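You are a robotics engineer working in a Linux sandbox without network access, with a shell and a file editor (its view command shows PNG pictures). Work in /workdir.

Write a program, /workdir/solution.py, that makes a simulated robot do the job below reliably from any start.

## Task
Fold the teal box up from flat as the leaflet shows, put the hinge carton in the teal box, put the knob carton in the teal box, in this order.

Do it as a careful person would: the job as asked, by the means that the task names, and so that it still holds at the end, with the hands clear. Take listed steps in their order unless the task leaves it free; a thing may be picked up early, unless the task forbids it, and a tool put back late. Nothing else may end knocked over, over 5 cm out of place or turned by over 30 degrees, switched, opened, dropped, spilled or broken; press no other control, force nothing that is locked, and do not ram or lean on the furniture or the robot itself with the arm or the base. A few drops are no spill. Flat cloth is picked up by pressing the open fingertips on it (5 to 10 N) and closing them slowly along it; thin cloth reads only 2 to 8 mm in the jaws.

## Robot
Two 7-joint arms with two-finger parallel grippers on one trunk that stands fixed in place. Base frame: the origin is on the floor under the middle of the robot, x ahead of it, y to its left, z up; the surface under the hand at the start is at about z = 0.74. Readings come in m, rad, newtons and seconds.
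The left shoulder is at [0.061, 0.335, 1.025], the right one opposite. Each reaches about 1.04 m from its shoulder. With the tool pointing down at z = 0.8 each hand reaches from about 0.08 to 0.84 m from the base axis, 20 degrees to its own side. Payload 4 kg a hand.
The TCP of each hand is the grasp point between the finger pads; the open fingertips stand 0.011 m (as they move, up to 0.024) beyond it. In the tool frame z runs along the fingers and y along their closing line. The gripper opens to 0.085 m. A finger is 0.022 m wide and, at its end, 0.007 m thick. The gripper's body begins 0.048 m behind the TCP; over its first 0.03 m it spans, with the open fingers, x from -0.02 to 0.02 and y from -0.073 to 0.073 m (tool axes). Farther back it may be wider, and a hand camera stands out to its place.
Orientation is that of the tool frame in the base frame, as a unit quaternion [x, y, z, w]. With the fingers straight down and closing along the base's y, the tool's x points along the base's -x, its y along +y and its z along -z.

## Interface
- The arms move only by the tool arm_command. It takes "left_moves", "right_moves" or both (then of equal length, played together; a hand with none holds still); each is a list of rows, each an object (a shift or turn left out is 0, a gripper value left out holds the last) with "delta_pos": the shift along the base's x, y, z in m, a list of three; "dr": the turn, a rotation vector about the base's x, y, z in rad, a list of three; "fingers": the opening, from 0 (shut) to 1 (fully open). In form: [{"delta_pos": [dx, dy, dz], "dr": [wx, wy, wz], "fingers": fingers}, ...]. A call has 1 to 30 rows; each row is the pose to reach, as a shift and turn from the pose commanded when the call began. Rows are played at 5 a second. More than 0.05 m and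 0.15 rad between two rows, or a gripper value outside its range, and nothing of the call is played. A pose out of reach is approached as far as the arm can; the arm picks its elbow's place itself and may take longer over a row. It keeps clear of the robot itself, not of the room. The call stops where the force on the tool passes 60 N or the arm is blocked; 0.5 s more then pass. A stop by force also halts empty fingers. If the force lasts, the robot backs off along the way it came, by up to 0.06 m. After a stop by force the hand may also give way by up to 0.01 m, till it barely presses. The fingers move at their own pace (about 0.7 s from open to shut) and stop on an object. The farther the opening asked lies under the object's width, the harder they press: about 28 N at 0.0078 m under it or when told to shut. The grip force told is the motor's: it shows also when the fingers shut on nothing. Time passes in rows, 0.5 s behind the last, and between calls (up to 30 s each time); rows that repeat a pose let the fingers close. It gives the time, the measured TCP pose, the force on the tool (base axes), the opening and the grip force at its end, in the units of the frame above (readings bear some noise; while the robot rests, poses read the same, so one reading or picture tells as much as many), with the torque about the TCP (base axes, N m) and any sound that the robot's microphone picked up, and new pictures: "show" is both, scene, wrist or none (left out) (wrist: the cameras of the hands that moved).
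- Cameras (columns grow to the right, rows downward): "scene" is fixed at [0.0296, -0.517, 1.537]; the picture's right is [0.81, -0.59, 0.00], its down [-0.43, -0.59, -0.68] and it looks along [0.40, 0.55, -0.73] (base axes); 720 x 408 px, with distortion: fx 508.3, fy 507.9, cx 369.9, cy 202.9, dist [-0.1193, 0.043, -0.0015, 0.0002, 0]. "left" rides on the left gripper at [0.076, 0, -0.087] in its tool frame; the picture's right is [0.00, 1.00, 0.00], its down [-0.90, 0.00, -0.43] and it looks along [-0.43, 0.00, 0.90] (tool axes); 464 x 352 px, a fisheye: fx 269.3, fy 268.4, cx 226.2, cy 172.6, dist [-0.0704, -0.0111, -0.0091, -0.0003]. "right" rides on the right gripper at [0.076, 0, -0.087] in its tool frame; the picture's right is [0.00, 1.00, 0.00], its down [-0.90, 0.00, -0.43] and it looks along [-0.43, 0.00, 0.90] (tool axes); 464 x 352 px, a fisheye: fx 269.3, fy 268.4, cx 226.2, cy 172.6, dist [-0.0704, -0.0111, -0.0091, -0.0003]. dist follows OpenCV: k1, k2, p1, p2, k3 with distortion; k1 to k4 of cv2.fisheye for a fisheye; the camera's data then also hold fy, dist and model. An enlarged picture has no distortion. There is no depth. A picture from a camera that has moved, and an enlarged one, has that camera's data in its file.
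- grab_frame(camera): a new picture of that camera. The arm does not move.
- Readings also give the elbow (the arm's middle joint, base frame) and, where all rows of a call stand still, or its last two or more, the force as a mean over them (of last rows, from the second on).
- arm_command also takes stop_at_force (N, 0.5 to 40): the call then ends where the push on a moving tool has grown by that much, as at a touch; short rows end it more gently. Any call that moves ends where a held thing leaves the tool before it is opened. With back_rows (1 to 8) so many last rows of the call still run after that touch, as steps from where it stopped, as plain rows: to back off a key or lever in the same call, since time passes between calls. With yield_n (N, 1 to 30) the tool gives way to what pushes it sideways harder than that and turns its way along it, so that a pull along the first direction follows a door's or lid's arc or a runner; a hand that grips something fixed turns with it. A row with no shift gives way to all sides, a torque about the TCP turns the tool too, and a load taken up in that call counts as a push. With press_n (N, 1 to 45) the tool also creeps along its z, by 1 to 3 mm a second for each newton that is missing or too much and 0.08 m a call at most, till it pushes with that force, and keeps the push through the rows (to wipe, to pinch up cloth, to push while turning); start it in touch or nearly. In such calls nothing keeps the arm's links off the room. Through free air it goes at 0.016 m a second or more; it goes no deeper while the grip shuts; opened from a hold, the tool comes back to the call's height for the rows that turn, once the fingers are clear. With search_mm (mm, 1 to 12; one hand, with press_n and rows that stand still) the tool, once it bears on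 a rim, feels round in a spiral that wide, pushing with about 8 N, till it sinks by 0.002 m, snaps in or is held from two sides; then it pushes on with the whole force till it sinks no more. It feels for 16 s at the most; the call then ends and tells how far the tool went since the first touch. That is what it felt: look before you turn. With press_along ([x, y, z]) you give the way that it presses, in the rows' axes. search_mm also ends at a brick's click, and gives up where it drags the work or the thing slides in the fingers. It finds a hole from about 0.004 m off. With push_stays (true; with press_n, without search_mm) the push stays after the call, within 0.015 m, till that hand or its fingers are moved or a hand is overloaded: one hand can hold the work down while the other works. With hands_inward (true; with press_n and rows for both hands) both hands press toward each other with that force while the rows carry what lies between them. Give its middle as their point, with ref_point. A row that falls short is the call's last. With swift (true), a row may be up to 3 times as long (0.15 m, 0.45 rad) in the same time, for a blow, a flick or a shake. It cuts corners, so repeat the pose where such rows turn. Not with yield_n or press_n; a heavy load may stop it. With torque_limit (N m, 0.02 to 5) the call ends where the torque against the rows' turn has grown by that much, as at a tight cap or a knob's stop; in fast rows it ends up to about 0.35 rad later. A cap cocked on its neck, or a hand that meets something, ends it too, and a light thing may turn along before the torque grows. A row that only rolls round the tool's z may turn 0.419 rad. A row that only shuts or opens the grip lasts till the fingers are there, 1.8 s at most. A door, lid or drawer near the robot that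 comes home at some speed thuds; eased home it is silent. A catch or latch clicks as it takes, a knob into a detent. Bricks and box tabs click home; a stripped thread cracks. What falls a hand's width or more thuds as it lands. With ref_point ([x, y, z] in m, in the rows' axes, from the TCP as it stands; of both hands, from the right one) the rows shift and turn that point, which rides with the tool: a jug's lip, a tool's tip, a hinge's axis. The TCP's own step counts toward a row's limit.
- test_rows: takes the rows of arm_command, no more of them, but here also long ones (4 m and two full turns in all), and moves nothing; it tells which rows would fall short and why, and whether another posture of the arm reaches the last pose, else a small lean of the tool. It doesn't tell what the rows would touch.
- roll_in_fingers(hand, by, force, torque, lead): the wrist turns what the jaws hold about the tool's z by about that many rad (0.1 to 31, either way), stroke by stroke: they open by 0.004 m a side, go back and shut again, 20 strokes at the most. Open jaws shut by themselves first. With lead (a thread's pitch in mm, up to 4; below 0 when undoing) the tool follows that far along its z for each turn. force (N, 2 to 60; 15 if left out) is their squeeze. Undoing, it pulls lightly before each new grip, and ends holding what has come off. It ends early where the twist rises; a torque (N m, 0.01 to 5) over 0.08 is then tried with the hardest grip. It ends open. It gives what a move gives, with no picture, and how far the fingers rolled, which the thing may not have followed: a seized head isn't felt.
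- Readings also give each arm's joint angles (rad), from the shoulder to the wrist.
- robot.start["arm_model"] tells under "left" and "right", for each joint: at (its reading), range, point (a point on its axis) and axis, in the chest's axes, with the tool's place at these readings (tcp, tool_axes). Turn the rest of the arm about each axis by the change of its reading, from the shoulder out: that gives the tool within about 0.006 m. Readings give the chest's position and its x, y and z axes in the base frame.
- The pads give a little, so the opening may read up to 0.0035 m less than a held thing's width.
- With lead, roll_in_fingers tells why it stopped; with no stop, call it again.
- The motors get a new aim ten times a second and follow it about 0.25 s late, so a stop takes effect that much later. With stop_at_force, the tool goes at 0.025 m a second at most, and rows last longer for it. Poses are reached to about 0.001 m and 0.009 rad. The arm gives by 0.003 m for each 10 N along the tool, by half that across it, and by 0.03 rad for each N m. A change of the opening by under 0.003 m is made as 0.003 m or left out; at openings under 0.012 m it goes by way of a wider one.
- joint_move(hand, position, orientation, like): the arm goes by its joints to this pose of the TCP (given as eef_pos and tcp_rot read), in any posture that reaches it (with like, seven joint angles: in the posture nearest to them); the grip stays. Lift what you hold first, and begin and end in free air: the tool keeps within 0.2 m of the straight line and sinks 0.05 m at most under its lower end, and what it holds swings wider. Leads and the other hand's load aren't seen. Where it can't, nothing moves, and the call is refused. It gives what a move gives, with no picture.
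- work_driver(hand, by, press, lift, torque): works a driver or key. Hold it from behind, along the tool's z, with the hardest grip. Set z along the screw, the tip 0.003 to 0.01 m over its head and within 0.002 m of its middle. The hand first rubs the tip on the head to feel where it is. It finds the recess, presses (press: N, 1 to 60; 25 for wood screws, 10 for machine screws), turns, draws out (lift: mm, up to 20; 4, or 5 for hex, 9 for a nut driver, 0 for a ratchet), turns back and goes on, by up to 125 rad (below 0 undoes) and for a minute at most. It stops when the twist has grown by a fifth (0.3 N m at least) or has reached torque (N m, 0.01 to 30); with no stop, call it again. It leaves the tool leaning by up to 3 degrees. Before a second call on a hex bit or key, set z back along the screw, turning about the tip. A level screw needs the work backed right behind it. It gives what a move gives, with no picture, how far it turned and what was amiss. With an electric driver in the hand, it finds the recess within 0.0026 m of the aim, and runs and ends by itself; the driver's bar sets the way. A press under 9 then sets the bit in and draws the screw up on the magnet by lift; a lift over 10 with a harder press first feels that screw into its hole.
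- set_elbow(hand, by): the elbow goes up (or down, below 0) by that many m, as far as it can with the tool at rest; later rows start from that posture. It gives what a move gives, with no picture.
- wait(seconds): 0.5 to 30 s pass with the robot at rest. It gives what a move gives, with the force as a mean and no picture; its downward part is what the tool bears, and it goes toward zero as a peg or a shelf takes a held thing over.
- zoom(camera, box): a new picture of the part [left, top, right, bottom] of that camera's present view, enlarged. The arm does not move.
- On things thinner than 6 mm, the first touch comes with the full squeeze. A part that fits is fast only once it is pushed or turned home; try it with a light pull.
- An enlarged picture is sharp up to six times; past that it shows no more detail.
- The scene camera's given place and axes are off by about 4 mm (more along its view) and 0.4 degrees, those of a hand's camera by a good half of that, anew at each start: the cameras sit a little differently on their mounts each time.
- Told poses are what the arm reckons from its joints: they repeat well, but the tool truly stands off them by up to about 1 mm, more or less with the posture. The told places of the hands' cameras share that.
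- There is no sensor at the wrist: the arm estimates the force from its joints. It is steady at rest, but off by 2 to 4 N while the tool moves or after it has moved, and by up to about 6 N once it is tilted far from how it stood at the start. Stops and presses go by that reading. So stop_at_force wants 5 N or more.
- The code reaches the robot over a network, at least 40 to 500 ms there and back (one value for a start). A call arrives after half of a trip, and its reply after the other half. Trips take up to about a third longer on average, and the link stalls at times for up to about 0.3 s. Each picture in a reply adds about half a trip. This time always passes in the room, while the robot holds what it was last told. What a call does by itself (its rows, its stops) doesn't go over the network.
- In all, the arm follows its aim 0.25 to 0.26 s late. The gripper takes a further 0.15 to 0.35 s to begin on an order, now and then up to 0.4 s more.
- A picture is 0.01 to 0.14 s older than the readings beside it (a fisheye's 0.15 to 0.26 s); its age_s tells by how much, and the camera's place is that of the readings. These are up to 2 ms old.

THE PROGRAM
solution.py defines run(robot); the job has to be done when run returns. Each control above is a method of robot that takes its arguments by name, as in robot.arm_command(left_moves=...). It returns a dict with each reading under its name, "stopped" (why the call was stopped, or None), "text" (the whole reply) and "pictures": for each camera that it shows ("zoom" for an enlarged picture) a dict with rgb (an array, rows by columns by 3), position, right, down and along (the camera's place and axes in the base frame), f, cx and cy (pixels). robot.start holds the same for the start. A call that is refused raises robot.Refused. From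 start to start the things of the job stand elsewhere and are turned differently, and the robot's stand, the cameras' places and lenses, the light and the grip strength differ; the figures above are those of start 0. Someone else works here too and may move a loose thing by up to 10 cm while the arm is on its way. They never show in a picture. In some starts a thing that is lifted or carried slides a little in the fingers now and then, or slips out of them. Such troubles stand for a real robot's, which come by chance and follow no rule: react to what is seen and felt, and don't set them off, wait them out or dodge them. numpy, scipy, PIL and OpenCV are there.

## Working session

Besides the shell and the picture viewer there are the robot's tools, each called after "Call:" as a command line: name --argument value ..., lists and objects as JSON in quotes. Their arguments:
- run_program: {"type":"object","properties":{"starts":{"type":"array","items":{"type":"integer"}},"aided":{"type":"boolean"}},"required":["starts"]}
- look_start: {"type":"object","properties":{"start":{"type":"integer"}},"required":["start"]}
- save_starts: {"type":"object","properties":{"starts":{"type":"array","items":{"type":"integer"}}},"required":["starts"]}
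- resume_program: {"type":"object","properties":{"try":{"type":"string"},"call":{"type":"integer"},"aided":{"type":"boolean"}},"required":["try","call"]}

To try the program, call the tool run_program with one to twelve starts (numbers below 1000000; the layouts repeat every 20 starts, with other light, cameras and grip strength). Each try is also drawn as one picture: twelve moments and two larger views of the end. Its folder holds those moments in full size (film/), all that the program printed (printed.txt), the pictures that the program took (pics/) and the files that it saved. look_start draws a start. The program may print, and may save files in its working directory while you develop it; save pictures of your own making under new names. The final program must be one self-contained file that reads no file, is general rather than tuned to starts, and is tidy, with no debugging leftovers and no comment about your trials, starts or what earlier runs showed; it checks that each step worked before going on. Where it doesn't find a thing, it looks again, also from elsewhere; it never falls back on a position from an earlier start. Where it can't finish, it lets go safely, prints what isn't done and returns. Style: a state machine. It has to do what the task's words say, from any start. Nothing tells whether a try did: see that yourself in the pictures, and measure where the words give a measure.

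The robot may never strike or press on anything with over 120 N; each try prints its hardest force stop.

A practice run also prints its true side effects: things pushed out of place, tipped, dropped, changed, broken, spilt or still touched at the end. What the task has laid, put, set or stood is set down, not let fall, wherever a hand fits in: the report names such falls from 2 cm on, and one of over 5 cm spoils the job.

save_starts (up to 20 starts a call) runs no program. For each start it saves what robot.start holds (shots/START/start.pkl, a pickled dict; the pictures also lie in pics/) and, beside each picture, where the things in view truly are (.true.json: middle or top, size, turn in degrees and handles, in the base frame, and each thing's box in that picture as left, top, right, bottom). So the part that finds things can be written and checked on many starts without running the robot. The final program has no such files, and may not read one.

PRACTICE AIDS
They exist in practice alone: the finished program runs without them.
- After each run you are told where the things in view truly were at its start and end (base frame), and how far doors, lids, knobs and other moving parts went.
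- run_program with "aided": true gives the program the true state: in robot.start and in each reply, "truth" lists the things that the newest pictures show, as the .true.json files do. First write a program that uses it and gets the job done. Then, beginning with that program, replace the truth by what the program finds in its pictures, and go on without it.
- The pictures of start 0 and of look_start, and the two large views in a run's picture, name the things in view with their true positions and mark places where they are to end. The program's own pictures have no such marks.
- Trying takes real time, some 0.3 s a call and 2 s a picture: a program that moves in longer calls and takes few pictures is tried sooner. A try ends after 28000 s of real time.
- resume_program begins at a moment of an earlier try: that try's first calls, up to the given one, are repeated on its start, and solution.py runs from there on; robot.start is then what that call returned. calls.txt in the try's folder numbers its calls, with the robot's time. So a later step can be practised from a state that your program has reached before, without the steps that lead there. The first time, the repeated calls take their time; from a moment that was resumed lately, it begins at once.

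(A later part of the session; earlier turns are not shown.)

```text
truly, at the end (base frame, m): teal box middle [0.515, -0.045, 0.741], turned 64.0 degrees; hinge carton middle [0.527, -0.013, 0.757], turned -116.0 degrees; teal box inside top [0.511, -0.043, 0.743], turned 64.0 degrees; knob carton middle [0.497, -0.077, 0.757], turned 64.0 degrees; teal box left wall top middle [0.469, -0.14, 0.804], turned to 92.8 degrees (shut 90.0, open 0.0); teal box right wall top middle [0.561, 0.05, 0.804], turned to 92.8 degrees (shut 90.0, open 0.0); teal box left outer wall middle [0.467, -0.143, 0.773], turned to 89.6 degrees (shut 90.0, open 0.0); teal box right outer wall middle [0.562, 0.053, 0.773], turned to 89.6 degrees (shut 90.0, open 0.0); teal box left inner wall middle [0.47, -0.136, 0.773], turned to 86.5 degrees (shut 90.0, open 0.0); teal box right inner wall middle [0.559, 0.046, 0.773], turned to 86.5 degrees (shut 90.0, open 0.0); teal box left front ear middle [0.502, -0.156, 0.772], turned to 89.6 degrees (shut 90.0, open 0.0); teal box right back ear middle [0.528, 0.065, 0.771], turned to 89.6 degrees (shut 90.0, open 0.0); teal box right front ear middle [0.594, 0.033, 0.772], turned to 89.6 degrees (shut 90.0, open 0.0); teal box back wall middle [0.455, -0.016, 0.773], turned to 90.6 degrees (shut 90.0, open 0.0); teal box front wall middle [0.575, -0.074, 0.773], turned to 89.4 degrees (shut 90.0, open 0.0); leaflet middle [0.788, -0.075, 0.873], turned -89.0 degrees
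truly, parts that move: teal box right back ear turns from 90 (shut) to 0 (open) degrees: 0 at the start, -25.2 to 154 on the way, 89.6 at the end; teal box right inner wall turns from 90 (shut) to 0 (open) degrees: 0 at the start, 0 to 131.4 on the way, 86.5 at the end; teal box right wall top turns from 90 (shut) to 0 (open) degrees: 0 at the start, 0 to 94 on the way, 92.8 at the end; teal box right outer wall turns from 90 (shut) to 0 (open) degrees: 0 at the start, 0 to 90.6 on the way, 89.6 at the end; teal box left wall top turns from 90 (shut) to 0 (open) degrees: 0 at the start, 0 to 93.9 on the way, 92.8 at the end; teal box left inner wall turns from 90 (shut) to 0 (open) degrees: 0 at the start, 0 to 126.7 on the way, 86.5 at the end; teal box left front ear turns from 90 (shut) to 0 (open) degrees: 0 at the start, -19.1 to 155.4 on the way, 89.6 at the end; teal box left outer wall turns from 90 (shut) to 0 (open) degrees: 0 at the start, 0 to 90.5 on the way, 89.6 at the end
The box is folded and both cartons are in it.

start 219: the program ran to its end; ended at 758 s after 384 calls; force stops 0; side effects: none; picture: runs/075_start219/film.png
truly, at the start (base frame, m): teal box middle [0.546, 0.067, 0.741], turned -100.0 degrees; hinge carton middle [0.487, 0.424, 0.754], turned 12.0 degrees; teal box inside top [0.55, 0.067, 0.743], turned -100.0 degrees; knob carton middle [0.689, -0.127, 0.754], turned -131.0 degrees; teal box right inner wall middle [0.508, -0.138, 0.741], turned to 0.0 degrees (shut 90.0, open 0.0); teal box right wall top middle [0.514, -0.105, 0.741], turned to 0.0 degrees (shut 90.0, open 0.0); teal box right outer wall middle [0.521, -0.07, 0.741], turned to 0.0 degrees (shut 90.0, open 0.0); teal box right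 back ear middle [0.617, -0.083, 0.741], turned to 0.0 degrees (shut 90.0, open 0.0); teal box left front ear middle [0.476, 0.218, 0.741], turned to 0.0 degrees (shut 90.0, open 0.0); teal box right front ear middle [0.427, -0.048, 0.741], turned to 0.0 degrees (shut 90.0, open 0.0); teal box left inner wall middle [0.584, 0.273, 0.741], turned to 0.0 degrees (shut 90.0, open 0.0); teal box left wall top middle [0.578, 0.239, 0.741], turned to 0.0 degrees (shut 90.0, open 0.0); teal box left outer wall middle [0.572, 0.205, 0.741], turned to 0.0 degrees (shut 90.0, open 0.0); teal box front wall middle [0.45, 0.085, 0.741], turned to 0.0 degrees (shut 90.0, open 0.0); teal box back wall middle [0.643, 0.05, 0.741], turned to 0.0 degrees (shut 90.0, open 0.0); teal box left back ear middle [0.666, 0.182, 0.741], turned to 0.0 degrees (shut 90.0, open 0.0)
truly, at the end (base frame, m): teal box middle [0.54, 0.069, 0.741], turned -101.0 degrees; hinge carton middle [0.543, 0.104, 0.757], turned 79.0 degrees; teal box inside top [0.544, 0.069, 0.743], turned -101.0 degrees; knob carton middle [0.531, 0.034, 0.757], turned 79.0 degrees; teal box right wall top middle [0.52, -0.034, 0.805], turned to 89.8 degrees (shut 90.0, open 0.0); teal box left wall top middle [0.56, 0.173, 0.804], turned to 91.3 degrees (shut 90.0, open 0.0); teal box right outer wall middle [0.519, -0.037, 0.773], turned to 89.6 degrees (shut 90.0, open 0.0); teal box left outer wall middle [0.561, 0.176, 0.773], turned to 89.6 degrees (shut 90.0, open 0.0); teal box right inner wall middle [0.52, -0.03, 0.774], turned to 89.6 degrees (shut 90.0, open 0.0); teal box left inner wall middle [0.559, 0.169, 0.773], turned to 88.1 degrees (shut 90.0, open 0.0); teal box right back ear middle [0.556, -0.041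, 0.772], turned to 89.6 degrees (shut 90.0, open 0.0); teal box left back ear middle [0.596, 0.166, 0.772], turned to 89.6 degrees (shut 90.0, open 0.0); teal box front wall middle [0.475, 0.082, 0.773], turned to 90.5 degrees (shut 90.0, open 0.0); teal box back wall middle [0.605, 0.057, 0.773], turned to 89.4 degrees (shut 90.0, open 0.0); leaflet middle [0.853, 0.098, 0.873], turned -91.0 degrees
truly, parts that move: teal box right inner wall turns from 90 (shut) to 0 (open) degrees: 0 at the start, 0 to 131.4 on the way, 89.6 at the end; teal box right wall top turns from 90 (shut) to 0 (open) degrees: 0 at the start, 0 to 90.8 on the way, 89.8 at the end; teal box right outer wall turns from 90 (shut) to 0 (open) degrees: 0 at the start, 0 to 90.5 on the way, 89.6 at the end; teal box right back ear turns from 90 (shut) to 0 (open) degrees: 0 at the start, -14.4 to 154.3 on the way, 89.6 at the end; teal box left front ear turns from 90 (shut) to 0 (open) degrees: 0 at the start, -22.4 to 154 on the way, 89.6 at the end; teal box right front ear turns from 90 (shut) to 0 (open) degrees: 0 at the start, -22.4 to 158.7 on the way, 89.6 at the end; teal box left inner wall turns from 90 (shut) to 0 (open) degrees: 0 at the start, 0 to 134.1 on the way, 88.1 at the end; teal box left wall top turns from 90 (shut) to 0 (open) degrees: 0 at the start, 0 to 92.4 on the way, 91.3 at the end
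The box is folded and both cartons are in it.
```

```bash
cd /workdir; cat src/{core,picture,model,sight,fold,carry,job}.py | cmp - solution.py && echo "solution.py == clean build"; md5sum solution.py; ls runs | tail -12; ls runs/075_start200 runs/075_start200/film; for d in runs/075_*; do echo "$d: $(cat $d/printed.txt | tr '\n' '|')"; done
```

```text
solution.py == clean build
39e5cac461ee4eff7459be7735516bea  solution.py
074_start121
074_start125
075_start200
075_start201
075_start202
075_start203
075_start204
075_start205
075_start216
075_start217
075_start218
075_start219
runs/075_start200:
calls.txt
film
film.png
pics
printed.txt
solution.py

runs/075_start200/film:
00_0s.png
01_25s.png
02_69s.png
03_93s.png
04_154s.png
05_194s.png
06_282s.png
07_363s.png
08_503s.png
09_623s.png
10_767s.png
11_830s.png
runs/075_start200: The box is folded and both cartons are in it.|
runs/075_start201: The box is folded and both cartons are in it.|
runs/075_start202: The box is folded and both cartons are in it.|
runs/075_start203: The box is folded and both cartons are in it.|
runs/075_start204: The box is folded and both cartons are in it.|
runs/075_start205: The box is folded and both cartons are in it.|
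runs/075_start216: The box is folded and both cartons are in it.|
runs/075_start217: Could not lift a long wall: the card lay at the table's edge|The box is folded and both cartons are in it.|
runs/075_start218: The box is folded and both cartons are in it.|
runs/075_start219: The box is folded and both cartons are in it.|
```

```bash
cd /workdir; cat > my/ends.py <<'EOF'
import sys,glob,cv2,numpy as np
ims=[]
for d in sorted(glob.glob(f'/workdir/runs/{sys.argv[1]}_*')):
    im=cv2.imread(sorted(glob.glob(d+'/film/*'))[-1] if len(sys.argv)<3 else sorted(glob.glob(d+'/film/'+sys.argv[2]))[-1])
    im=cv2.resize(im,(480,int(480*im.shape[0]/im.shape[1])),interpolation=cv2.INTER_AREA); cv2.putText(im,d[-3:],(5,25),0,.9,(0,0,255),2); ims.append(im)
while len(ims)%4: ims.append(ims[0]*0)
cv2.imwrite('/workdir/my/ends_%s.png'%sys.argv[1],np.vstack([np.hstack(ims[i:i+4]) for i in range(0,len(ims),4)]))
EOF
python3 my/ends.py 075; ls my/ends_075.png
```

```text
my/ends_075.png
```

View /workdir/my/ends_075.png

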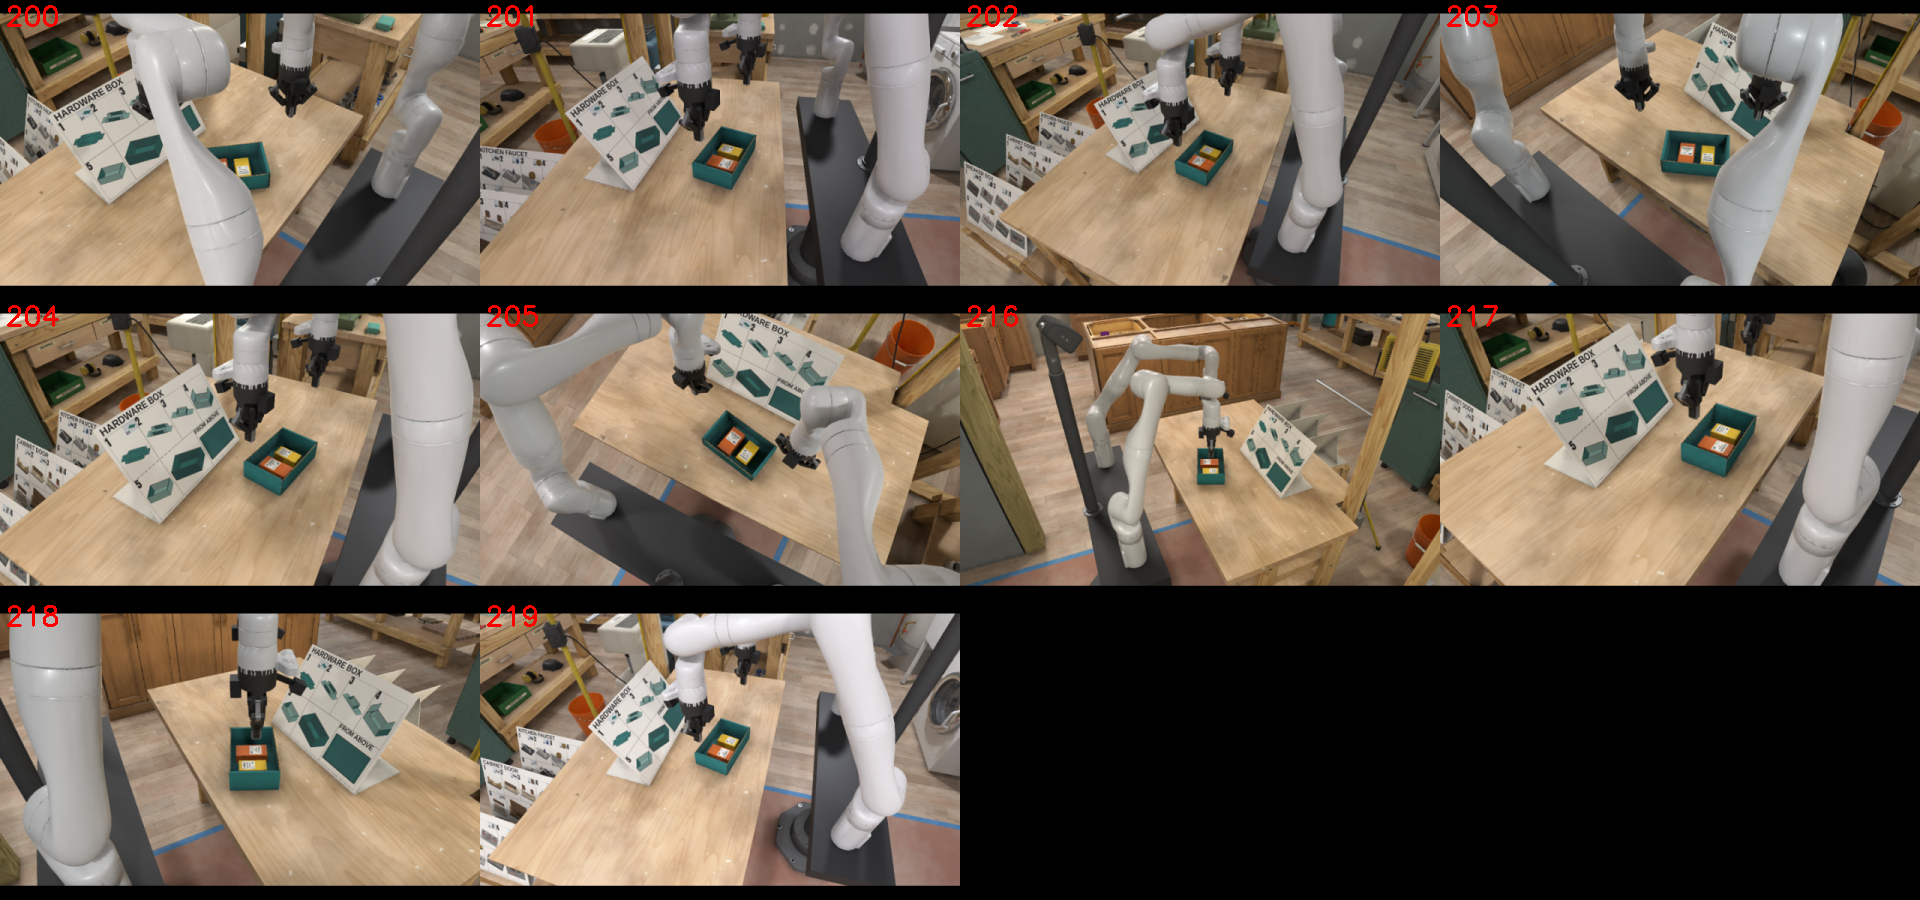

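Call:
run_program --starts '[206,207,208,209,210,211,212,213,214,215]' --aided false

```text
start 206: the program ran to its end; ended at 700 s after 382 calls; force stops 0; side effects: none; picture: runs/076_start206/film.png
truly, at the start (base frame, m): teal box middle [0.562, 0.113, 0.741], turned -119.0 degrees; hinge carton middle [0.572, 0.388, 0.754], turned -83.0 degrees; teal box inside top [0.565, 0.111, 0.743], turned -119.0 degrees; knob carton middle [0.686, -0.31, 0.754], turned 40.0 degrees; teal box left front ear middle [0.543, 0.278, 0.741], turned to 0.0 degrees (shut 90.0, open 0.0); teal box right back ear middle [0.581, -0.052, 0.741], turned to 0.0 degrees (shut 90.0, open 0.0); teal box right inner wall middle [0.46, -0.07, 0.741], turned to 0.0 degrees (shut 90.0, open 0.0); teal box right wall top middle [0.477, -0.04, 0.741], turned to 0.0 degrees (shut 90.0, open 0.0); teal box left wall top middle [0.647, 0.266, 0.741], turned to 0.0 degrees (shut 90.0, open 0.0); teal box right outer wall middle [0.494, -0.009, 0.741], turned to 0.0 degrees (shut 90.0, open 0.0); teal box left inner wall middle [0.663, 0.296, 0.741], turned to 0.0 degrees (shut 90.0, open 0.0); teal box left outer wall middle [0.63, 0.236, 0.741], turned to 0.0 degrees (shut 90.0, open 0.0); teal box front wall middle [0.476, 0.161, 0.741], turned to 0.0 degrees (shut 90.0, open 0.0); teal box right front ear middle [0.412, 0.042, 0.741], turned to 0.0 degrees (shut 90.0, open 0.0); teal box back wall middle [0.647, 0.066, 0.741], turned to 0.0 degrees (shut 90.0, open 0.0); teal box left back ear middle [0.712, 0.184, 0.741], turned to 0.0 degrees (shut 90.0, open 0.0)
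truly, at the end (base frame, m): teal box middle [0.56, 0.125, 0.741], turned -119.0 degrees; hinge carton middle [0.575, 0.156, 0.757], turned -119.0 degrees; teal box inside top [0.564, 0.123, 0.743], turned -119.0 degrees; knob carton middle [0.54, 0.093, 0.757], turned -119.0 degrees; teal box left wall top middle [0.612, 0.216, 0.804], turned to 93.6 degrees (shut 90.0, open 0.0); teal box right wall top middle [0.509, 0.033, 0.805], turned to 89.6 degrees (shut 90.0, open 0.0); teal box left outer wall middle [0.614, 0.219, 0.773], turned to 89.6 degrees (shut 90.0, open 0.0); teal box right outer wall middle [0.507, 0.03, 0.773], turned to 89.6 degrees (shut 90.0, open 0.0); teal box right inner wall middle [0.511, 0.036, 0.774], turned to 89.8 degrees (shut 90.0, open 0.0); teal box left inner wall middle [0.61, 0.213, 0.773], turned to 85.8 degrees (shut 90.0, open 0.0); teal box left back ear middle [0.644, 0.198, 0.772], turned to 89.6 degrees (shut 90.0, open 0.0); teal box right back ear middle [0.541, 0.015, 0.772], turned to 89.6 degrees (shut 90.0, open 0.0); teal box front wall middle [0.503, 0.157, 0.773], turned to 90.4 degrees (shut 90.0, open 0.0); teal box back wall middle [0.619, 0.092, 0.773], turned to 89.4 degrees (shut 90.0, open 0.0); leaflet middle [0.856, 0.092, 0.873], turned -90.0 degrees
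truly, parts that move: teal box left front ear turns from 90 (shut) to 0 (open) degrees: 0 at the start, -22 to 154.8 on the way, 89.6 at the end; teal box right back ear turns from 90 (shut) to 0 (open) degrees: 0 at the start, -13.1 to 155.1 on the way, 89.6 at the end; teal box right inner wall turns from 90 (shut) to 0 (open) degrees: 0 at the start, 0 to 123.7 on the way, 89.8 at the end; teal box right wall top turns from 90 (shut) to 0 (open) degrees: 0 at the start, 0 to 90.6 on the way, 89.6 at the end; teal box left wall top turns from 90 (shut) to 0 (open) degrees: 0 at the start, 0 to 94.9 on the way, 93.6 at the end; teal box right outer wall turns from 90 (shut) to 0 (open) degrees: 0 at the start, 0 to 90.5 on the way, 89.6 at the end; teal box left inner wall turns from 90 (shut) to 0 (open) degrees: 0 at the start, 0 to 128.6 on the way, 85.8 at the end; teal box left outer wall turns from 90 (shut) to 0 (open) degrees: 0 at the start, 0 to 91.3 on the way, 89.6 at the end
The box is folded and both cartons are in it.

start 207: the program ran to its end; ended at 873 s after 413 calls; force stops 0; side effects: none; picture: runs/076_start207/film.png
truly, at the start (base frame, m): teal box middle [0.575, -0.023, 0.741], turned 64.0 degrees; hinge carton middle [0.582, 0.307, 0.754], turned -123.0 degrees; teal box inside top [0.572, -0.021, 0.743], turned 64.0 degrees; knob carton middle [0.457, -0.455, 0.754], turned 162.0 degrees; teal box left inner wall middle [0.484, -0.211, 0.741], turned to 0.0 degrees (shut 90.0, open 0.0); teal box left wall top middle [0.499, -0.18, 0.741], turned to 0.0 degrees (shut 90.0, open 0.0); teal box left front ear middle [0.604, -0.187, 0.741], turned to 0.0 degrees (shut 90.0, open 0.0); teal box left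 outer wall middle [0.514, -0.149, 0.741], turned to 0.0 degrees (shut 90.0, open 0.0); teal box right back ear middle [0.547, 0.14, 0.741], turned to 0.0 degrees (shut 90.0, open 0.0); teal box back wall middle [0.487, 0.02, 0.741], turned to 0.0 degrees (shut 90.0, open 0.0); teal box left back ear middle [0.429, -0.102, 0.741], turned to 0.0 degrees (shut 90.0, open 0.0); teal box right outer wall middle [0.636, 0.103, 0.741], turned to 0.0 degrees (shut 90.0, open 0.0); teal box front wall middle [0.664, -0.066, 0.741], turned to 0.0 degrees (shut 90.0, open 0.0); teal box right wall top middle [0.651, 0.134, 0.741], turned to 0.0 degrees (shut 90.0, open 0.0); teal box right inner wall middle [0.666, 0.165, 0.741], turned to 0.0 degrees (shut 90.0, open 0.0); leaflet middle [0.859, -0.151, 0.873], turned -104.0 degrees
truly, at the end (base frame, m): teal box middle [0.574, -0.022, 0.741], turned 62.0 degrees; hinge carton middle [0.587, 0.01, 0.757], turned -119.0 degrees; teal box inside top [0.571, -0.02, 0.743], turned 62.0 degrees; knob carton middle [0.555, -0.055, 0.757], turned 62.0 degrees; teal box right wall top middle [0.624, 0.071, 0.804], turned to 93.0 degrees (shut 90.0, open 0.0); teal box left wall top middle [0.524, -0.114, 0.804], turned to 91.2 degrees (shut 90.0, open 0.0); teal box right outer wall middle [0.626, 0.074, 0.773], turned to 89.6 degrees (shut 90.0, open 0.0); teal box left outer wall middle [0.523, -0.117, 0.773], turned to 89.6 degrees (shut 90.0, open 0.0); teal box right inner wall middle [0.622, 0.068, 0.773], turned to 86.3 degrees (shut 90.0, open 0.0); teal box left inner wall middle [0.526, -0.111, 0.773], turned to 88.2 degrees (shut 90.0, open 0.0); teal box right front ear middle [0.656, 0.053, 0.772], turned to 89.6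 degrees (shut 90.0, open 0.0); teal box left front ear middle [0.557, -0.132, 0.772], turned to 89.6 degrees (shut 90.0, open 0.0); teal box back wall middle [0.515, 0.01, 0.773], turned to 89.8 degrees (shut 90.0, open 0.0); teal box front wall middle [0.633, -0.053, 0.773], turned to 89.4 degrees (shut 90.0, open 0.0); leaflet middle [0.859, -0.151, 0.873], turned -104.0 degrees
truly, parts that move: teal box left inner wall turns from 90 (shut) to 0 (open) degrees: 0 at the start, 0 to 125.6 on the way, 88.2 at the end; teal box left wall top turns from 90 (shut) to 0 (open) degrees: 0 at the start, 0 to 92 on the way, 91.2 at the end; teal box left front ear turns from 90 (shut) to 0 (open) degrees: 0 at the start, -14.9 to 153.9 on the way, 89.6 at the end; teal box left outer wall turns from 90 (shut) to 0 (open) degrees: 0 at the start, 0 to 90.5 on the way, 89.6 at the end; teal box right back ear turns from 90 (shut) to 0 (open) degrees: 0 at the start, -21.5 to 154.3 on the way, 89.6 at the end; teal box back wall turns from 90 (shut) to 0 (open) degrees: 0 at the start, 0 to 144.1 on the way, 89.8 at the end; teal box left back ear turns from 90 (shut) to 0 (open) degrees: 0 at the start, -21.5 to 159.7 on the way, 89.6 at the end; teal box right outer wall turns from 90 (shut) to 0 (open) degrees: 0 at the start, 0 to 90.5 on the way, 89.6 at the end
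Could not put the carton in the box: stopped in row 4 (right hand): the held thing left the tool; the commanded pose is now the measured one
The box is folded and both cartons are in it.

start 208: the program ran to its end; ended at 962 s after 415 calls; force stops 0; side effects: none; picture: runs/076_start208/film.png
truly, at the start (base frame, m): teal box middle [0.563, -0.08, 0.741], turned 83.0 degrees; hinge carton middle [0.414, 0.262, 0.754], turned -96.0 degrees; teal box inside top [0.559, -0.08, 0.743], turned 83.0 degrees; knob carton middle [0.457, -0.374, 0.754], turned 63.0 degrees; teal box left back ear middle [0.45, -0.202, 0.741], turned to 0.0 degrees (shut 90.0, open 0.0); teal box left wall top middle [0.541, -0.254, 0.741], turned to 0.0 degrees (shut 90.0, open 0.0); teal box left outer wall middle [0.546, -0.219, 0.741], turned to 0.0 degrees (shut 90.0, open 0.0); teal box left inner wall middle [0.537, -0.288, 0.741], turned to 0.0 degrees (shut 90.0, open 0.0); teal box right back ear middle [0.484, 0.066, 0.741], turned to 0.0 degrees (shut 90.0, open 0.0); teal box left front ear middle [0.642, -0.226, 0.741], turned to 0.0 degrees (shut 90.0, open 0.0); teal box back wall middle [0.466, -0.068, 0.741], turned to 0.0 degrees (shut 90.0, open 0.0); teal box right inner wall middle [0.589, 0.127, 0.741], turned to 0.0 degrees (shut 90.0, open 0.0); teal box right wall top middle [0.585, 0.093, 0.741], turned to 0.0 degrees (shut 90.0, open 0.0); teal box right outer wall middle [0.58, 0.059, 0.741], turned to 0.0 degrees (shut 90.0, open 0.0); teal box front wall middle [0.66, -0.092, 0.741], turned to 0.0 degrees (shut 90.0, open 0.0); teal box right front ear middle [0.676, 0.042, 0.741], turned to 0.0 degrees (shut 90.0, open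 0.0)
truly, at the end (base frame, m): teal box middle [0.555, -0.083, 0.741], turned 80.0 degrees; hinge carton middle [0.558, -0.049, 0.757], turned -100.0 degrees; teal box inside top [0.551, -0.082, 0.743], turned 80.0 degrees; knob carton middle [0.548, -0.119, 0.757], turned 80.0 degrees; teal box right wall top middle [0.573, 0.021, 0.805], turned to 87.4 degrees (shut 90.0, open 0.0); teal box left wall top middle [0.537, -0.187, 0.804], turned to 92.9 degrees (shut 90.0, open 0.0); teal box left outer wall middle [0.537, -0.19, 0.773], turned to 89.6 degrees (shut 90.0, open 0.0); teal box right outer wall middle [0.574, 0.024, 0.773], turned to 89.6 degrees (shut 90.0, open 0.0); teal box right inner wall middle [0.573, 0.017, 0.774], turned to 91.9 degrees (shut 90.0, open 0.0); teal box left inner wall middle [0.538, -0.183, 0.773], turned to 86.5 degrees (shut 90.0, open 0.0); teal box left front ear middle [0.574, -0.193, 0.772], turned to 89.6 degrees (shut 90.0, open 0.0); teal box right front ear middle [0.61, 0.014, 0.772], turned to 89.6 degrees (shut 90.0, open 0.0); teal box back wall middle [0.489, -0.072, 0.773], turned to 89.4 degrees (shut 90.0, open 0.0); teal box front wall middle [0.621, -0.094, 0.773], turned to 89.4 degrees (shut 90.0, open 0.0); leaflet middle [0.839, -0.132, 0.873], turned -93.0 degrees
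truly, parts that move: teal box left back ear turns from 90 (shut) to 0 (open) degrees: 0 at the start, -21.4 to 157.2 on the way, 89.6 at the end; teal box left wall top turns from 90 (shut) to 0 (open) degrees: 0 at the start, 0 to 94 on the way, 92.9 at the end; teal box left outer wall turns from 90 (shut) to 0 (open) degrees: 0 at the start, 0 to 90.5 on the way, 89.6 at the end; teal box left inner wall turns from 90 (shut) to 0 (open) degrees: 0 at the start, 0 to 131.9 on the way, 86.5 at the end; teal box right back ear turns from 90 (shut) to 0 (open) degrees: 0 at the start, -21.4 to 155.3 on the way, 89.6 at the end; teal box left front ear turns from 90 (shut) to 0 (open) degrees: 0 at the start, -15 to 156.3 on the way, 89.6 at the end; teal box back wall turns from 90 (shut) to 0 (open) degrees: 0 at the start, 0 to 144.1 on the way, 89.4 at the end; teal box right inner wall turns from 90 (shut) to 0 (open) degrees: 0 at the start, 0 to 137 on the way, 91.9 at the end
The box is folded and both cartons are in it.

start 209: the program ran to its end; ended at 789 s after 396 calls; force stops 0; side effects: none; picture: runs/076_start209/film.png
truly, at the start (base frame, m): teal box middle [0.376, -0.121, 0.741], turned -130.0 degrees; hinge carton middle [0.273, 0.245, 0.754], turned 158.0 degrees; teal box inside top [0.379, -0.123, 0.743], turned -130.0 degrees; knob carton middle [0.554, -0.412, 0.754], turned 138.0 degrees; leaflet middle [0.722, -0.061, 0.873], turned -82.0 degrees; teal box left inner wall middle [0.511, 0.039, 0.741], turned to 0.0 degrees (shut 90.0, open 0.0); teal box left wall top middle [0.489, 0.013, 0.741], turned to 0.0 degrees (shut 90.0, open 0.0); teal box left outer wall middle [0.467, -0.014, 0.741],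 turned to 0.0 degrees (shut 90.0, open 0.0); teal box left back ear middle [0.537, -0.08, 0.741], turned to 0.0 degrees (shut 90.0, open 0.0); teal box left front ear middle [0.389, 0.045, 0.741], turned to 0.0 degrees (shut 90.0, open 0.0); teal box right back ear middle [0.363, -0.286, 0.741], turned to 0.0 degrees (shut 90.0, open 0.0); teal box back wall middle [0.451, -0.184, 0.741], turned to 0.0 degrees (shut 90.0, open 0.0); teal box front wall middle [0.301, -0.057, 0.741], turned to 0.0 degrees (shut 90.0, open 0.0); teal box right outer wall middle [0.286, -0.228, 0.741], turned to 0.0 degrees (shut 90.0, open 0.0); teal box right wall top middle [0.264, -0.254, 0.741], turned to 0.0 degrees (shut 90.0, open 0.0); teal box right inner wall middle [0.241, -0.281, 0.741], turned to 0.0 degrees (shut 90.0, open 0.0)
truly, at the end (base frame, m): teal box middle [0.381, -0.122, 0.741], turned -131.0 degrees; hinge carton middle [0.401, -0.096, 0.757], turned -131.0 degrees; teal box inside top [0.384, -0.125, 0.743], turned -131.0 degrees; knob carton middle [0.355, -0.149, 0.757], turned 49.0 degrees; teal box right wall top middle [0.312, -0.202, 0.804], turned to 93.0 degrees (shut 90.0, open 0.0); teal box left wall top middle [0.45, -0.043, 0.804], turned to 93.7 degrees (shut 90.0, open 0.0); teal box right outer wall middle [0.31, -0.204, 0.773], turned to 89.6 degrees (shut 90.0, open 0.0); teal box left outer wall middle [0.452, -0.041, 0.773], turned to 89.6 degrees (shut 90.0, open 0.0); teal box right inner wall middle [0.315, -0.199, 0.773], turned to 86.3 degrees (shut 90.0, open 0.0); teal box left inner wall middle [0.448, -0.046, 0.773], turned to 85.7 degrees (shut 90.0, open 0.0); teal box right back ear middle [0.34, -0.226, 0.772], turned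 to 89.6 degrees (shut 90.0, open 0.0); teal box left back ear middle [0.478, -0.067, 0.772], turned to 89.6 degrees (shut 90.0, open 0.0); teal box front wall middle [0.331, -0.078, 0.773], turned to 89.4 degrees (shut 90.0, open 0.0); teal box back wall middle [0.431, -0.166, 0.773], turned to 90.2 degrees (shut 90.0, open 0.0); leaflet middle [0.722, -0.061, 0.873], turned -82.0 degrees
truly, parts that move: teal box left inner wall turns from 90 (shut) to 0 (open) degrees: 0 at the start, 0 to 134.3 on the way, 85.7 at the end; teal box left wall top turns from 90 (shut) to 0 (open) degrees: 0 at the start, 0 to 94.8 on the way, 93.7 at the end; teal box left outer wall turns from 90 (shut) to 0 (open) degrees: 0 at the start, 0 to 91.1 on the way, 89.6 at the end; teal box left back ear turns from 90 (shut) to 0 (open) degrees: 0 at the start, -23 to 156.9 on the way, 89.6 at the end; teal box left front ear turns from 90 (shut) to 0 (open) degrees: 0 at the start, -17.1 to 154.7 on the way, 89.6 at the end; teal box right back ear turns from 90 (shut) to 0 (open) degrees: 0 at the start, -23 to 155.4 on the way, 89.6 at the end; teal box back wall turns from 90 (shut) to 0 (open) degrees: 0 at the start, 0 to 144.7 on the way, 90.2 at the end; teal box front wall turns from 90 (shut) to 0 (open) degrees: 0 at the start, 0 to 142.5 on the way, 89.4 at the end
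The box is folded and both cartons are in it.

start 210: the program ran to its end; ended at 752 s after 408 calls; force stops 0; side effects: none; picture: runs/076_start210/film.png
truly, at the start (base frame, m): teal box middle [0.437, 0.115, 0.741], turned -101.0 degrees; hinge carton middle [0.3, 0.331, 0.754], turned -41.0 degrees; teal box inside top [0.441, 0.114, 0.743], turned -101.0 degrees; knob carton middle [0.433, -0.317, 0.754], turned 27.0 degrees; teal box left wall top middle [0.47, 0.287, 0.741], turned to 0.0 degrees (shut 90.0, open 0.0); teal box left outer wall middle [0.463, 0.252, 0.741], turned to 0.0 degrees (shut 90.0, open 0.0); teal box left inner wall middle [0.476, 0.32, 0.741], turned to 0.0 degrees (shut 90.0, open 0.0); teal box left back ear middle [0.557, 0.229, 0.741], turned to 0.0 degrees (shut 90.0, open 0.0); teal box left front ear middle [0.367, 0.265, 0.741], turned to 0.0 degrees (shut 90.0, open 0.0); teal box back wall middle [0.533, 0.096, 0.741], turned to 0.0 degrees (shut 90.0, open 0.0); teal box right inner wall middle [0.398, -0.091, 0.741], turned to 0.0 degrees (shut 90.0, open 0.0); teal box front wall middle [0.341, 0.133, 0.741], turned to 0.0 degrees (shut 90.0, open 0.0); teal box right wall top middle [0.404, -0.057, 0.741], turned to 0.0 degrees (shut 90.0, open 0.0); teal box right outer wall middle [0.411, -0.023, 0.741], turned to 0.0 degrees (shut 90.0, open 0.0); teal box right back ear middle [0.507, -0.036, 0.741], turned to 0.0 degrees (shut 90.0, open 0.0); teal box right front ear middle [0.317, 0.0, 0.741], turned to 0.0 degrees (shut 90.0, open 0.0)
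truly, at the end (base frame, m): teal box middle [0.434, 0.117, 0.741], turned -101.0 degrees; hinge carton middle [0.438, 0.151, 0.757], turned 79.0 degrees; teal box inside top [0.438, 0.116, 0.743], turned -101.0 degrees; knob carton middle [0.427, 0.079, 0.757], turned -101.0 degrees; teal box left wall top middle [0.453, 0.22, 0.804], turned to 92.8 degrees (shut 90.0, open 0.0); teal box right wall top middle [0.415, 0.014, 0.804], turned to 90.5 degrees (shut 90.0, open 0.0); teal box left outer wall middle [0.454, 0.224, 0.773], turned to 89.6 degrees (shut 90.0, open 0.0); teal box right outer wall middle [0.414, 0.01, 0.773], turned to 89.6 degrees (shut 90.0, open 0.0); teal box left inner wall middle [0.453, 0.217, 0.773], turned to 86.5 degrees (shut 90.0, open 0.0); teal box right inner wall middle [0.415, 0.017, 0.773], turned to 88.9 degrees (shut 90.0, open 0.0); teal box left back ear middle [0.49, 0.214, 0.772], turned to 89.6 degrees (shut 90.0, open 0.0); teal box right back ear middle [0.451, 0.007, 0.772], turned to 89.6 degrees (shut 90.0, open 0.0); teal box front wall middle [0.369, 0.129, 0.773], turned to 90.6 degrees (shut 90.0, open 0.0); teal box back wall middle [0.5, 0.105, 0.773], turned to 89.4 degrees (shut 90.0, open 0.0); leaflet middle [0.743, 0.056, 0.873], turned -94.0 degrees
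truly, parts that move: teal box left wall top turns from 90 (shut) to 0 (open) degrees: 0 at the start, 0 to 94 on the way, 92.8 at the end; teal box left outer wall turns from 90 (shut) to 0 (open) degrees: 0 at the start, 0 to 91.4 on the way, 89.6 at the end; teal box left inner wall turns from 90 (shut) to 0 (open) degrees: 0 at the start, 0 to 130.7 on the way, 86.5 at the end; teal box left back ear turns from 90 (shut) to 0 (open) degrees: 0 at the start, -14.7 to 157.2 on the way, 89.6 at the end; teal box left front ear turns from 90 (shut) to 0 (open) degrees: 0 at the start, -22.1 to 154.7 on the way, 89.6 at the end; teal box back wall turns from 90 (shut) to 0 (open) degrees: 0 at the start, 0 to 141.9 on the way, 89.4 at the end; teal box right inner wall turns from 90 (shut) to 0 (open) degrees: 0 at the start, 0 to 130 on the way, 88.9 at the end; teal box front wall turns from 90 (shut) to 0 (open) degrees: 0 at the start, 0 to 144.3 on the way, 90.6 at the end
Could not put the carton in the box: stopped in row 6 (right hand): the held thing left the tool; the commanded pose is now the measured one
The box is folded and both cartons are in it.

start 211: the program ran to its end; ended at 842 s after 384 calls; force stops 0; side effects: none; picture: runs/076_start211/film.png
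truly, at the start (base frame, m): teal box middle [0.419, -0.039, 0.741], turned 107.0 degrees; hinge carton middle [0.515, 0.31, 0.754], turned 113.0 degrees; teal box inside top [0.415, -0.04, 0.743], turned 107.0 degrees; knob carton middle [0.374, -0.297, 0.754], turned 156.0 degrees; teal box left wall top middle [0.471, -0.206, 0.741], turned to 0.0 degrees (shut 90.0, open 0.0); teal box left inner wall middle [0.481, -0.238, 0.741], turned to 0.0 degrees (shut 90.0, open 0.0); teal box left outer wall middle [0.461, -0.172, 0.741], turned to 0.0 degrees (shut 90.0, open 0.0); teal box left front ear middle [0.552, -0.139, 0.741], turned to 0.0 degrees (shut 90.0, open 0.0); teal box right front ear middle [0.471, 0.119, 0.741], turned to 0.0 degrees (shut 90.0, open 0.0); teal box left back ear middle [0.367, -0.196, 0.741], turned to 0.0 degrees (shut 90.0, open 0.0); teal box right inner wall middle [0.357, 0.161, 0.741], turned to 0.0 degrees (shut 90.0, open 0.0); teal box right wall top middle [0.367, 0.128, 0.741], turned to 0.0 degrees (shut 90.0, open 0.0); teal box right outer wall middle [0.378, 0.095, 0.741], turned to 0.0 degrees (shut 90.0, open 0.0); teal box front wall middle [0.513, -0.009, 0.741], turned to 0.0 degrees (shut 90.0, open 0.0); teal box back wall middle [0.325, -0.068, 0.741], turned to 0.0 degrees (shut 90.0, open 0.0); leaflet middle [0.721, 0.005, 0.873], turned -79.0 degrees
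truly, at the end (base frame, m): teal box middle [0.423, -0.04, 0.741], turned 108.0 degrees; hinge carton middle [0.411, -0.008, 0.757], turned 108.0 degrees; teal box inside top [0.419, -0.041, 0.743], turned 108.0 degrees; knob carton middle [0.433, -0.076, 0.757], turned 108.0 degrees; teal box left wall top middle [0.456, -0.14, 0.804], turned to 92.9 degrees (shut 90.0, open 0.0); teal box right wall top middle [0.39, 0.06, 0.804], turned to 92.8 degrees (shut 90.0, open 0.0); teal box left outer wall middle [0.457, -0.143, 0.773], turned to 89.6 degrees (shut 90.0, open 0.0); teal box right outer wall middle [0.389, 0.063, 0.773], turned to 89.6 degrees (shut 90.0, open 0.0); teal box left inner wall middle [0.455, -0.136, 0.773], turned to 86.4 degrees (shut 90.0, open 0.0); teal box right inner wall middle [0.392, 0.056, 0.773], turned to 86.6 degrees (shut 90.0, open 0.0); teal box left front ear middle [0.491, -0.128, 0.772], turned to 89.6 degrees (shut 90.0, open 0.0); teal box right front ear middle [0.426, 0.071, 0.772], turned to 89.6 degrees (shut 90.0, open 0.0); teal box back wall middle [0.36, -0.061, 0.773], turned to 89.4 degrees (shut 90.0, open 0.0); teal box front wall middle [0.487, -0.019, 0.773], turned to 89.4 degrees (shut 90.0, open 0.0); leaflet middle [0.721, 0.005, 0.873], turned -79.0 degrees
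truly, parts that move: teal box left wall top turns from 90 (shut) to 0 (open) degrees: 0 at the start, 0 to 94 on the way, 92.9 at the end; teal box left inner wall turns from 90 (shut) to 0 (open) degrees: 0 at the start, 0 to 124.6 on the way, 86.4 at the end; teal box left outer wall turns from 90 (shut) to 0 (open) degrees: 0 at the start, 0 to 90.5 on the way, 89.6 at the end; teal box left front ear turns from 90 (shut) to 0 (open) degrees: 0 at the start, -17.5 to 157 on the way, 89.6 at the end; teal box right front ear turns from 90 (shut) to 0 (open) degrees: 0 at the start, -17.5 to 155.1 on the way, 89.6 at the end; teal box left back ear turns from 90 (shut) to 0 (open) degrees: 0 at the start, -21.7 to 154.5 on the way, 89.6 at the end; teal box right inner wall turns from 90 (shut) to 0 (open) degrees: 0 at the start, 0 to 127.1 on the way, 86.6 at the end; teal box right wall top turns from 90 (shut) to 0 (open) degrees: 0 at the start, 0 to 93.9 on the way, 92.8 at the end
The box is folded and both cartons are in it.

start 212: the program ran to its end; ended at 698 s after 374 calls; force stops 0; side effects: none; picture: runs/076_start212/film.png
truly, at the start (base frame, m): teal box middle [0.435, 0.08, 0.741], turned 93.0 degrees; hinge carton middle [0.55, 0.381, 0.754], turned 56.0 degrees; teal box inside top [0.431, 0.08, 0.743], turned 93.0 degrees; knob carton middle [0.424, -0.304, 0.754], turned -94.0 degrees; teal box right front ear middle [0.524, 0.22, 0.741], turned to 0.0 degrees (shut 90.0, open 0.0); teal box right inner wall middle [0.423, 0.289, 0.741], turned to 0.0 degrees (shut 90.0, open 0.0); teal box right wall top middle [0.425, 0.255, 0.741], turned to 0.0 degrees (shut 90.0, open 0.0); teal box right outer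 wall middle [0.427, 0.22, 0.741], turned to 0.0 degrees (shut 90.0, open 0.0); teal box left front ear middle [0.539, -0.049, 0.741], turned to 0.0 degrees (shut 90.0, open 0.0); teal box left inner wall middle [0.446, -0.129, 0.741], turned to 0.0 degrees (shut 90.0, open 0.0); teal box left wall top middle [0.444, -0.095, 0.741], turned to 0.0 degrees (shut 90.0, open 0.0); teal box left outer wall middle [0.442, -0.06, 0.741], turned to 0.0 degrees (shut 90.0, open 0.0); teal box front wall middle [0.533, 0.085, 0.741], turned to 0.0 degrees (shut 90.0, open 0.0); leaflet middle [0.734, 0.057, 0.873], turned -77.0 degrees; teal box left back ear middle [0.346, -0.06, 0.741], turned to 0.0 degrees (shut 90.0, open 0.0); teal box right back ear middle [0.331, 0.209, 0.741], turned to 0.0 degrees (shut 90.0, open 0.0)
truly, at the end (base frame, m): teal box middle [0.436, 0.075, 0.741], turned 92.0 degrees; hinge carton middle [0.429, 0.109, 0.757], turned 92.0 degrees; teal box inside top [0.432, 0.074, 0.743], turned 92.0 degrees; knob carton middle [0.436, 0.037, 0.757], turned -88.0 degrees; teal box left wall top middle [0.44, -0.03, 0.804], turned to 92.9 degrees (shut 90.0, open 0.0); teal box right wall top middle [0.431, 0.18, 0.804], turned to 92.7 degrees (shut 90.0, open 0.0); teal box left outer wall middle [0.44, -0.034, 0.773], turned to 89.6 degrees (shut 90.0, open 0.0); teal box right outer wall middle [0.431, 0.183, 0.773], turned to 89.6 degrees (shut 90.0, open 0.0); teal box left inner wall middle [0.44, -0.027, 0.773], turned to 86.5 degrees (shut 90.0, open 0.0); teal box right inner wall middle [0.431, 0.176, 0.773], turned to 86.6 degrees (shut 90.0, open 0.0); teal box left front ear middle [0.477, -0.029, 0.772], turned to 89.6 degrees (shut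 90.0, open 0.0); teal box right front ear middle [0.468, 0.181, 0.772], turned to 89.6 degrees (shut 90.0, open 0.0); teal box back wall middle [0.37, 0.072, 0.773], turned to 90.7 degrees (shut 90.0, open 0.0); teal box front wall middle [0.502, 0.078, 0.773], turned to 89.6 degrees (shut 90.0, open 0.0); leaflet middle [0.734, 0.057, 0.873], turned -77.0 degrees
truly, parts that move: teal box right front ear turns from 90 (shut) to 0 (open) degrees: 0 at the start, -19.6 to 154.5 on the way, 89.6 at the end; teal box right inner wall turns from 90 (shut) to 0 (open) degrees: 0 at the start, 0 to 129.5 on the way, 86.6 at the end; teal box right wall top turns from 90 (shut) to 0 (open) degrees: 0 at the start, -0.5 to 93.9 on the way, 92.7 at the end; teal box right outer wall turns from 90 (shut) to 0 (open) degrees: 0 at the start, 0 to 90.6 on the way, 89.6 at the end; teal box left front ear turns from 90 (shut) to 0 (open) degrees: 0 at the start, -19.6 to 157.2 on the way, 89.6 at the end; teal box left inner wall turns from 90 (shut) to 0 (open) degrees: 0 at the start, 0 to 125.7 on the way, 86.5 at the end; teal box left wall top turns from 90 (shut) to 0 (open) degrees: 0 at the start, 0 to 94 on the way, 92.9 at the end; teal box left outer wall turns from 90 (shut) to 0 (open) degrees: 0 at the start, 0 to 90.5 on the way, 89.6 at the end
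The box is folded and both cartons are in it.

start 213: the program ran to its end; ended at 737 s after 407 calls; force stops 0; side effects: none; picture: runs/076_start213/film.png
truly, at the start (base frame, m): teal box middle [0.391, 0.001, 0.741], turned 77.0 degrees; hinge carton middle [0.53, 0.279, 0.754], turned 161.0 degrees; teal box inside top [0.387, 0.002, 0.743], turned 77.0 degrees; knob carton middle [0.512, -0.33, 0.754], turned -22.0 degrees; teal box right wall top middle [0.43, 0.172, 0.741], turned to 0.0 degrees (shut 90.0, open 0.0); teal box right outer wall middle [0.423, 0.138, 0.741], turned to 0.0 degrees (shut 90.0, open 0.0); teal box right inner wall middle [0.438, 0.205, 0.741], turned to 0.0 degrees (shut 90.0, open 0.0); teal box right back ear middle [0.327, 0.154, 0.741], turned to 0.0 degrees (shut 90.0, open 0.0); teal box right front ear middle [0.516, 0.111, 0.741], turned to 0.0 degrees (shut 90.0, open 0.0); teal box left front ear middle [0.456, -0.152, 0.741], turned to 0.0 degrees (shut 90.0, open 0.0); teal box left wall top middle [0.352, -0.169, 0.741], turned to 0.0 degrees (shut 90.0, open 0.0); teal box left inner wall middle [0.345, -0.203, 0.741], turned to 0.0 degrees (shut 90.0, open 0.0); teal box left outer wall middle [0.36, -0.135, 0.741], turned to 0.0 degrees (shut 90.0, open 0.0); teal box left back ear middle [0.267, -0.108, 0.741], turned to 0.0 degrees (shut 90.0, open 0.0); teal box back wall middle [0.296, 0.023, 0.741], turned to 0.0 degrees (shut 90.0, open 0.0); teal box front wall middle [0.487, -0.021, 0.741], turned to 0.0 degrees (shut 90.0, open 0.0)
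truly, at the end (base frame, m): teal box middle [0.396, 0.002, 0.741], turned 77.0 degrees; hinge carton middle [0.399, 0.036, 0.757], turned -103.0 degrees; teal box inside top [0.392, 0.003, 0.743], turned 77.0 degrees; knob carton middle [0.386, -0.034, 0.757], turned -103.0 degrees; teal box left wall top middle [0.373, -0.101, 0.804], turned to 92.8 degrees (shut 90.0, open 0.0); teal box right wall top middle [0.419, 0.105, 0.804], turned to 92.9 degrees (shut 90.0, open 0.0); teal box left outer wall middle [0.372, -0.104, 0.773], turned to 89.6 degrees (shut 90.0, open 0.0); teal box right outer wall middle [0.42, 0.108, 0.773], turned to 89.6 degrees (shut 90.0, open 0.0); teal box left inner wall middle [0.373, -0.097, 0.773], turned to 86.5 degrees (shut 90.0, open 0.0); teal box right inner wall middle [0.418, 0.101, 0.773], turned to 86.5 degrees (shut 90.0, open 0.0); teal box left front ear middle [0.409, -0.109, 0.772], turned to 89.6 degrees (shut 90.0, open 0.0); teal box right front ear middle [0.455, 0.096, 0.772], turned to 89.6 degrees (shut 90.0, open 0.0); teal box back wall middle [0.331, 0.017, 0.773], turned to 90.6 degrees (shut 90.0, open 0.0); teal box front wall middle [0.461, -0.013, 0.773], turned to 89.4 degrees (shut 90.0, open 0.0); leaflet middle [0.723, -0.162, 0.873], turned -87.0 degrees
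truly, parts that move: teal box right wall top turns from 90 (shut) to 0 (open) degrees: 0 at the start, 0 to 94 on the way, 92.9 at the end; teal box right outer wall turns from 90 (shut) to 0 (open) degrees: 0 at the start, 0 to 90.6 on the way, 89.6 at the end; teal box right inner wall turns from 90 (shut) to 0 (open) degrees: 0 at the start, 0 to 130.6 on the way, 86.5 at the end; teal box right back ear turns from 90 (shut) to 0 (open) degrees: 0 at the start, -22.8 to 155.8 on the way, 89.6 at the end; teal box right front ear turns from 90 (shut) to 0 (open) degrees: 0 at the start, -20.9 to 156.2 on the way, 89.6 at the end; teal box left front ear turns from 90 (shut) to 0 (open) degrees: 0 at the start, -20.9 to 155.2 on the way, 89.6 at the end; teal box left wall top turns from 90 (shut) to 0 (open) degrees: 0 at the start, 0 to 93.9 on the way, 92.8 at the end; teal box left inner wall turns from 90 (shut) to 0 (open) degrees: 0 at the start, 0 to 131 on the way, 86.5 at the end
The box is folded and both cartons are in it.

start 214: the program ran to its end; ended at 782 s after 404 calls; force stops 0; side effects: none; picture: runs/076_start214/film.png
truly, at the start (base frame, m): teal box middle [0.415, 0.087, 0.741], turned 106.0 degrees; hinge carton middle [0.52, 0.332, 0.754], turned 2.0 degrees; teal box inside top [0.411, 0.086, 0.743], turned 106.0 degrees; knob carton middle [0.555, -0.235, 0.754], turned -100.0 degrees; teal box left inner wall middle [0.472, -0.114, 0.741], turned to 0.0 degrees (shut 90.0, open 0.0); teal box left wall top middle [0.463, -0.081, 0.741], turned to 0.0 degrees (shut 90.0, open 0.0); teal box left front ear middle [0.545, -0.016, 0.741], turned to 0.0 degrees (shut 90.0, open 0.0); teal box left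 outer wall middle [0.453, -0.048, 0.741], turned to 0.0 degrees (shut 90.0, open 0.0); leaflet middle [0.716, 0.034, 0.873], turned -95.0 degrees; teal box right front ear middle [0.471, 0.243, 0.741], turned to 0.0 degrees (shut 90.0, open 0.0); teal box left back ear middle [0.359, -0.069, 0.741], turned to 0.0 degrees (shut 90.0, open 0.0); teal box right outer wall middle [0.377, 0.222, 0.741], turned to 0.0 degrees (shut 90.0, open 0.0); teal box right wall top middle [0.367, 0.255, 0.741], turned to 0.0 degrees (shut 90.0, open 0.0); teal box front wall middle [0.509, 0.114, 0.741], turned to 0.0 degrees (shut 90.0, open 0.0); teal box right inner wall middle [0.358, 0.288, 0.741], turned to 0.0 degrees (shut 90.0, open 0.0); teal box back wall middle [0.32, 0.06, 0.741], turned to 0.0 degrees (shut 90.0, open 0.0)
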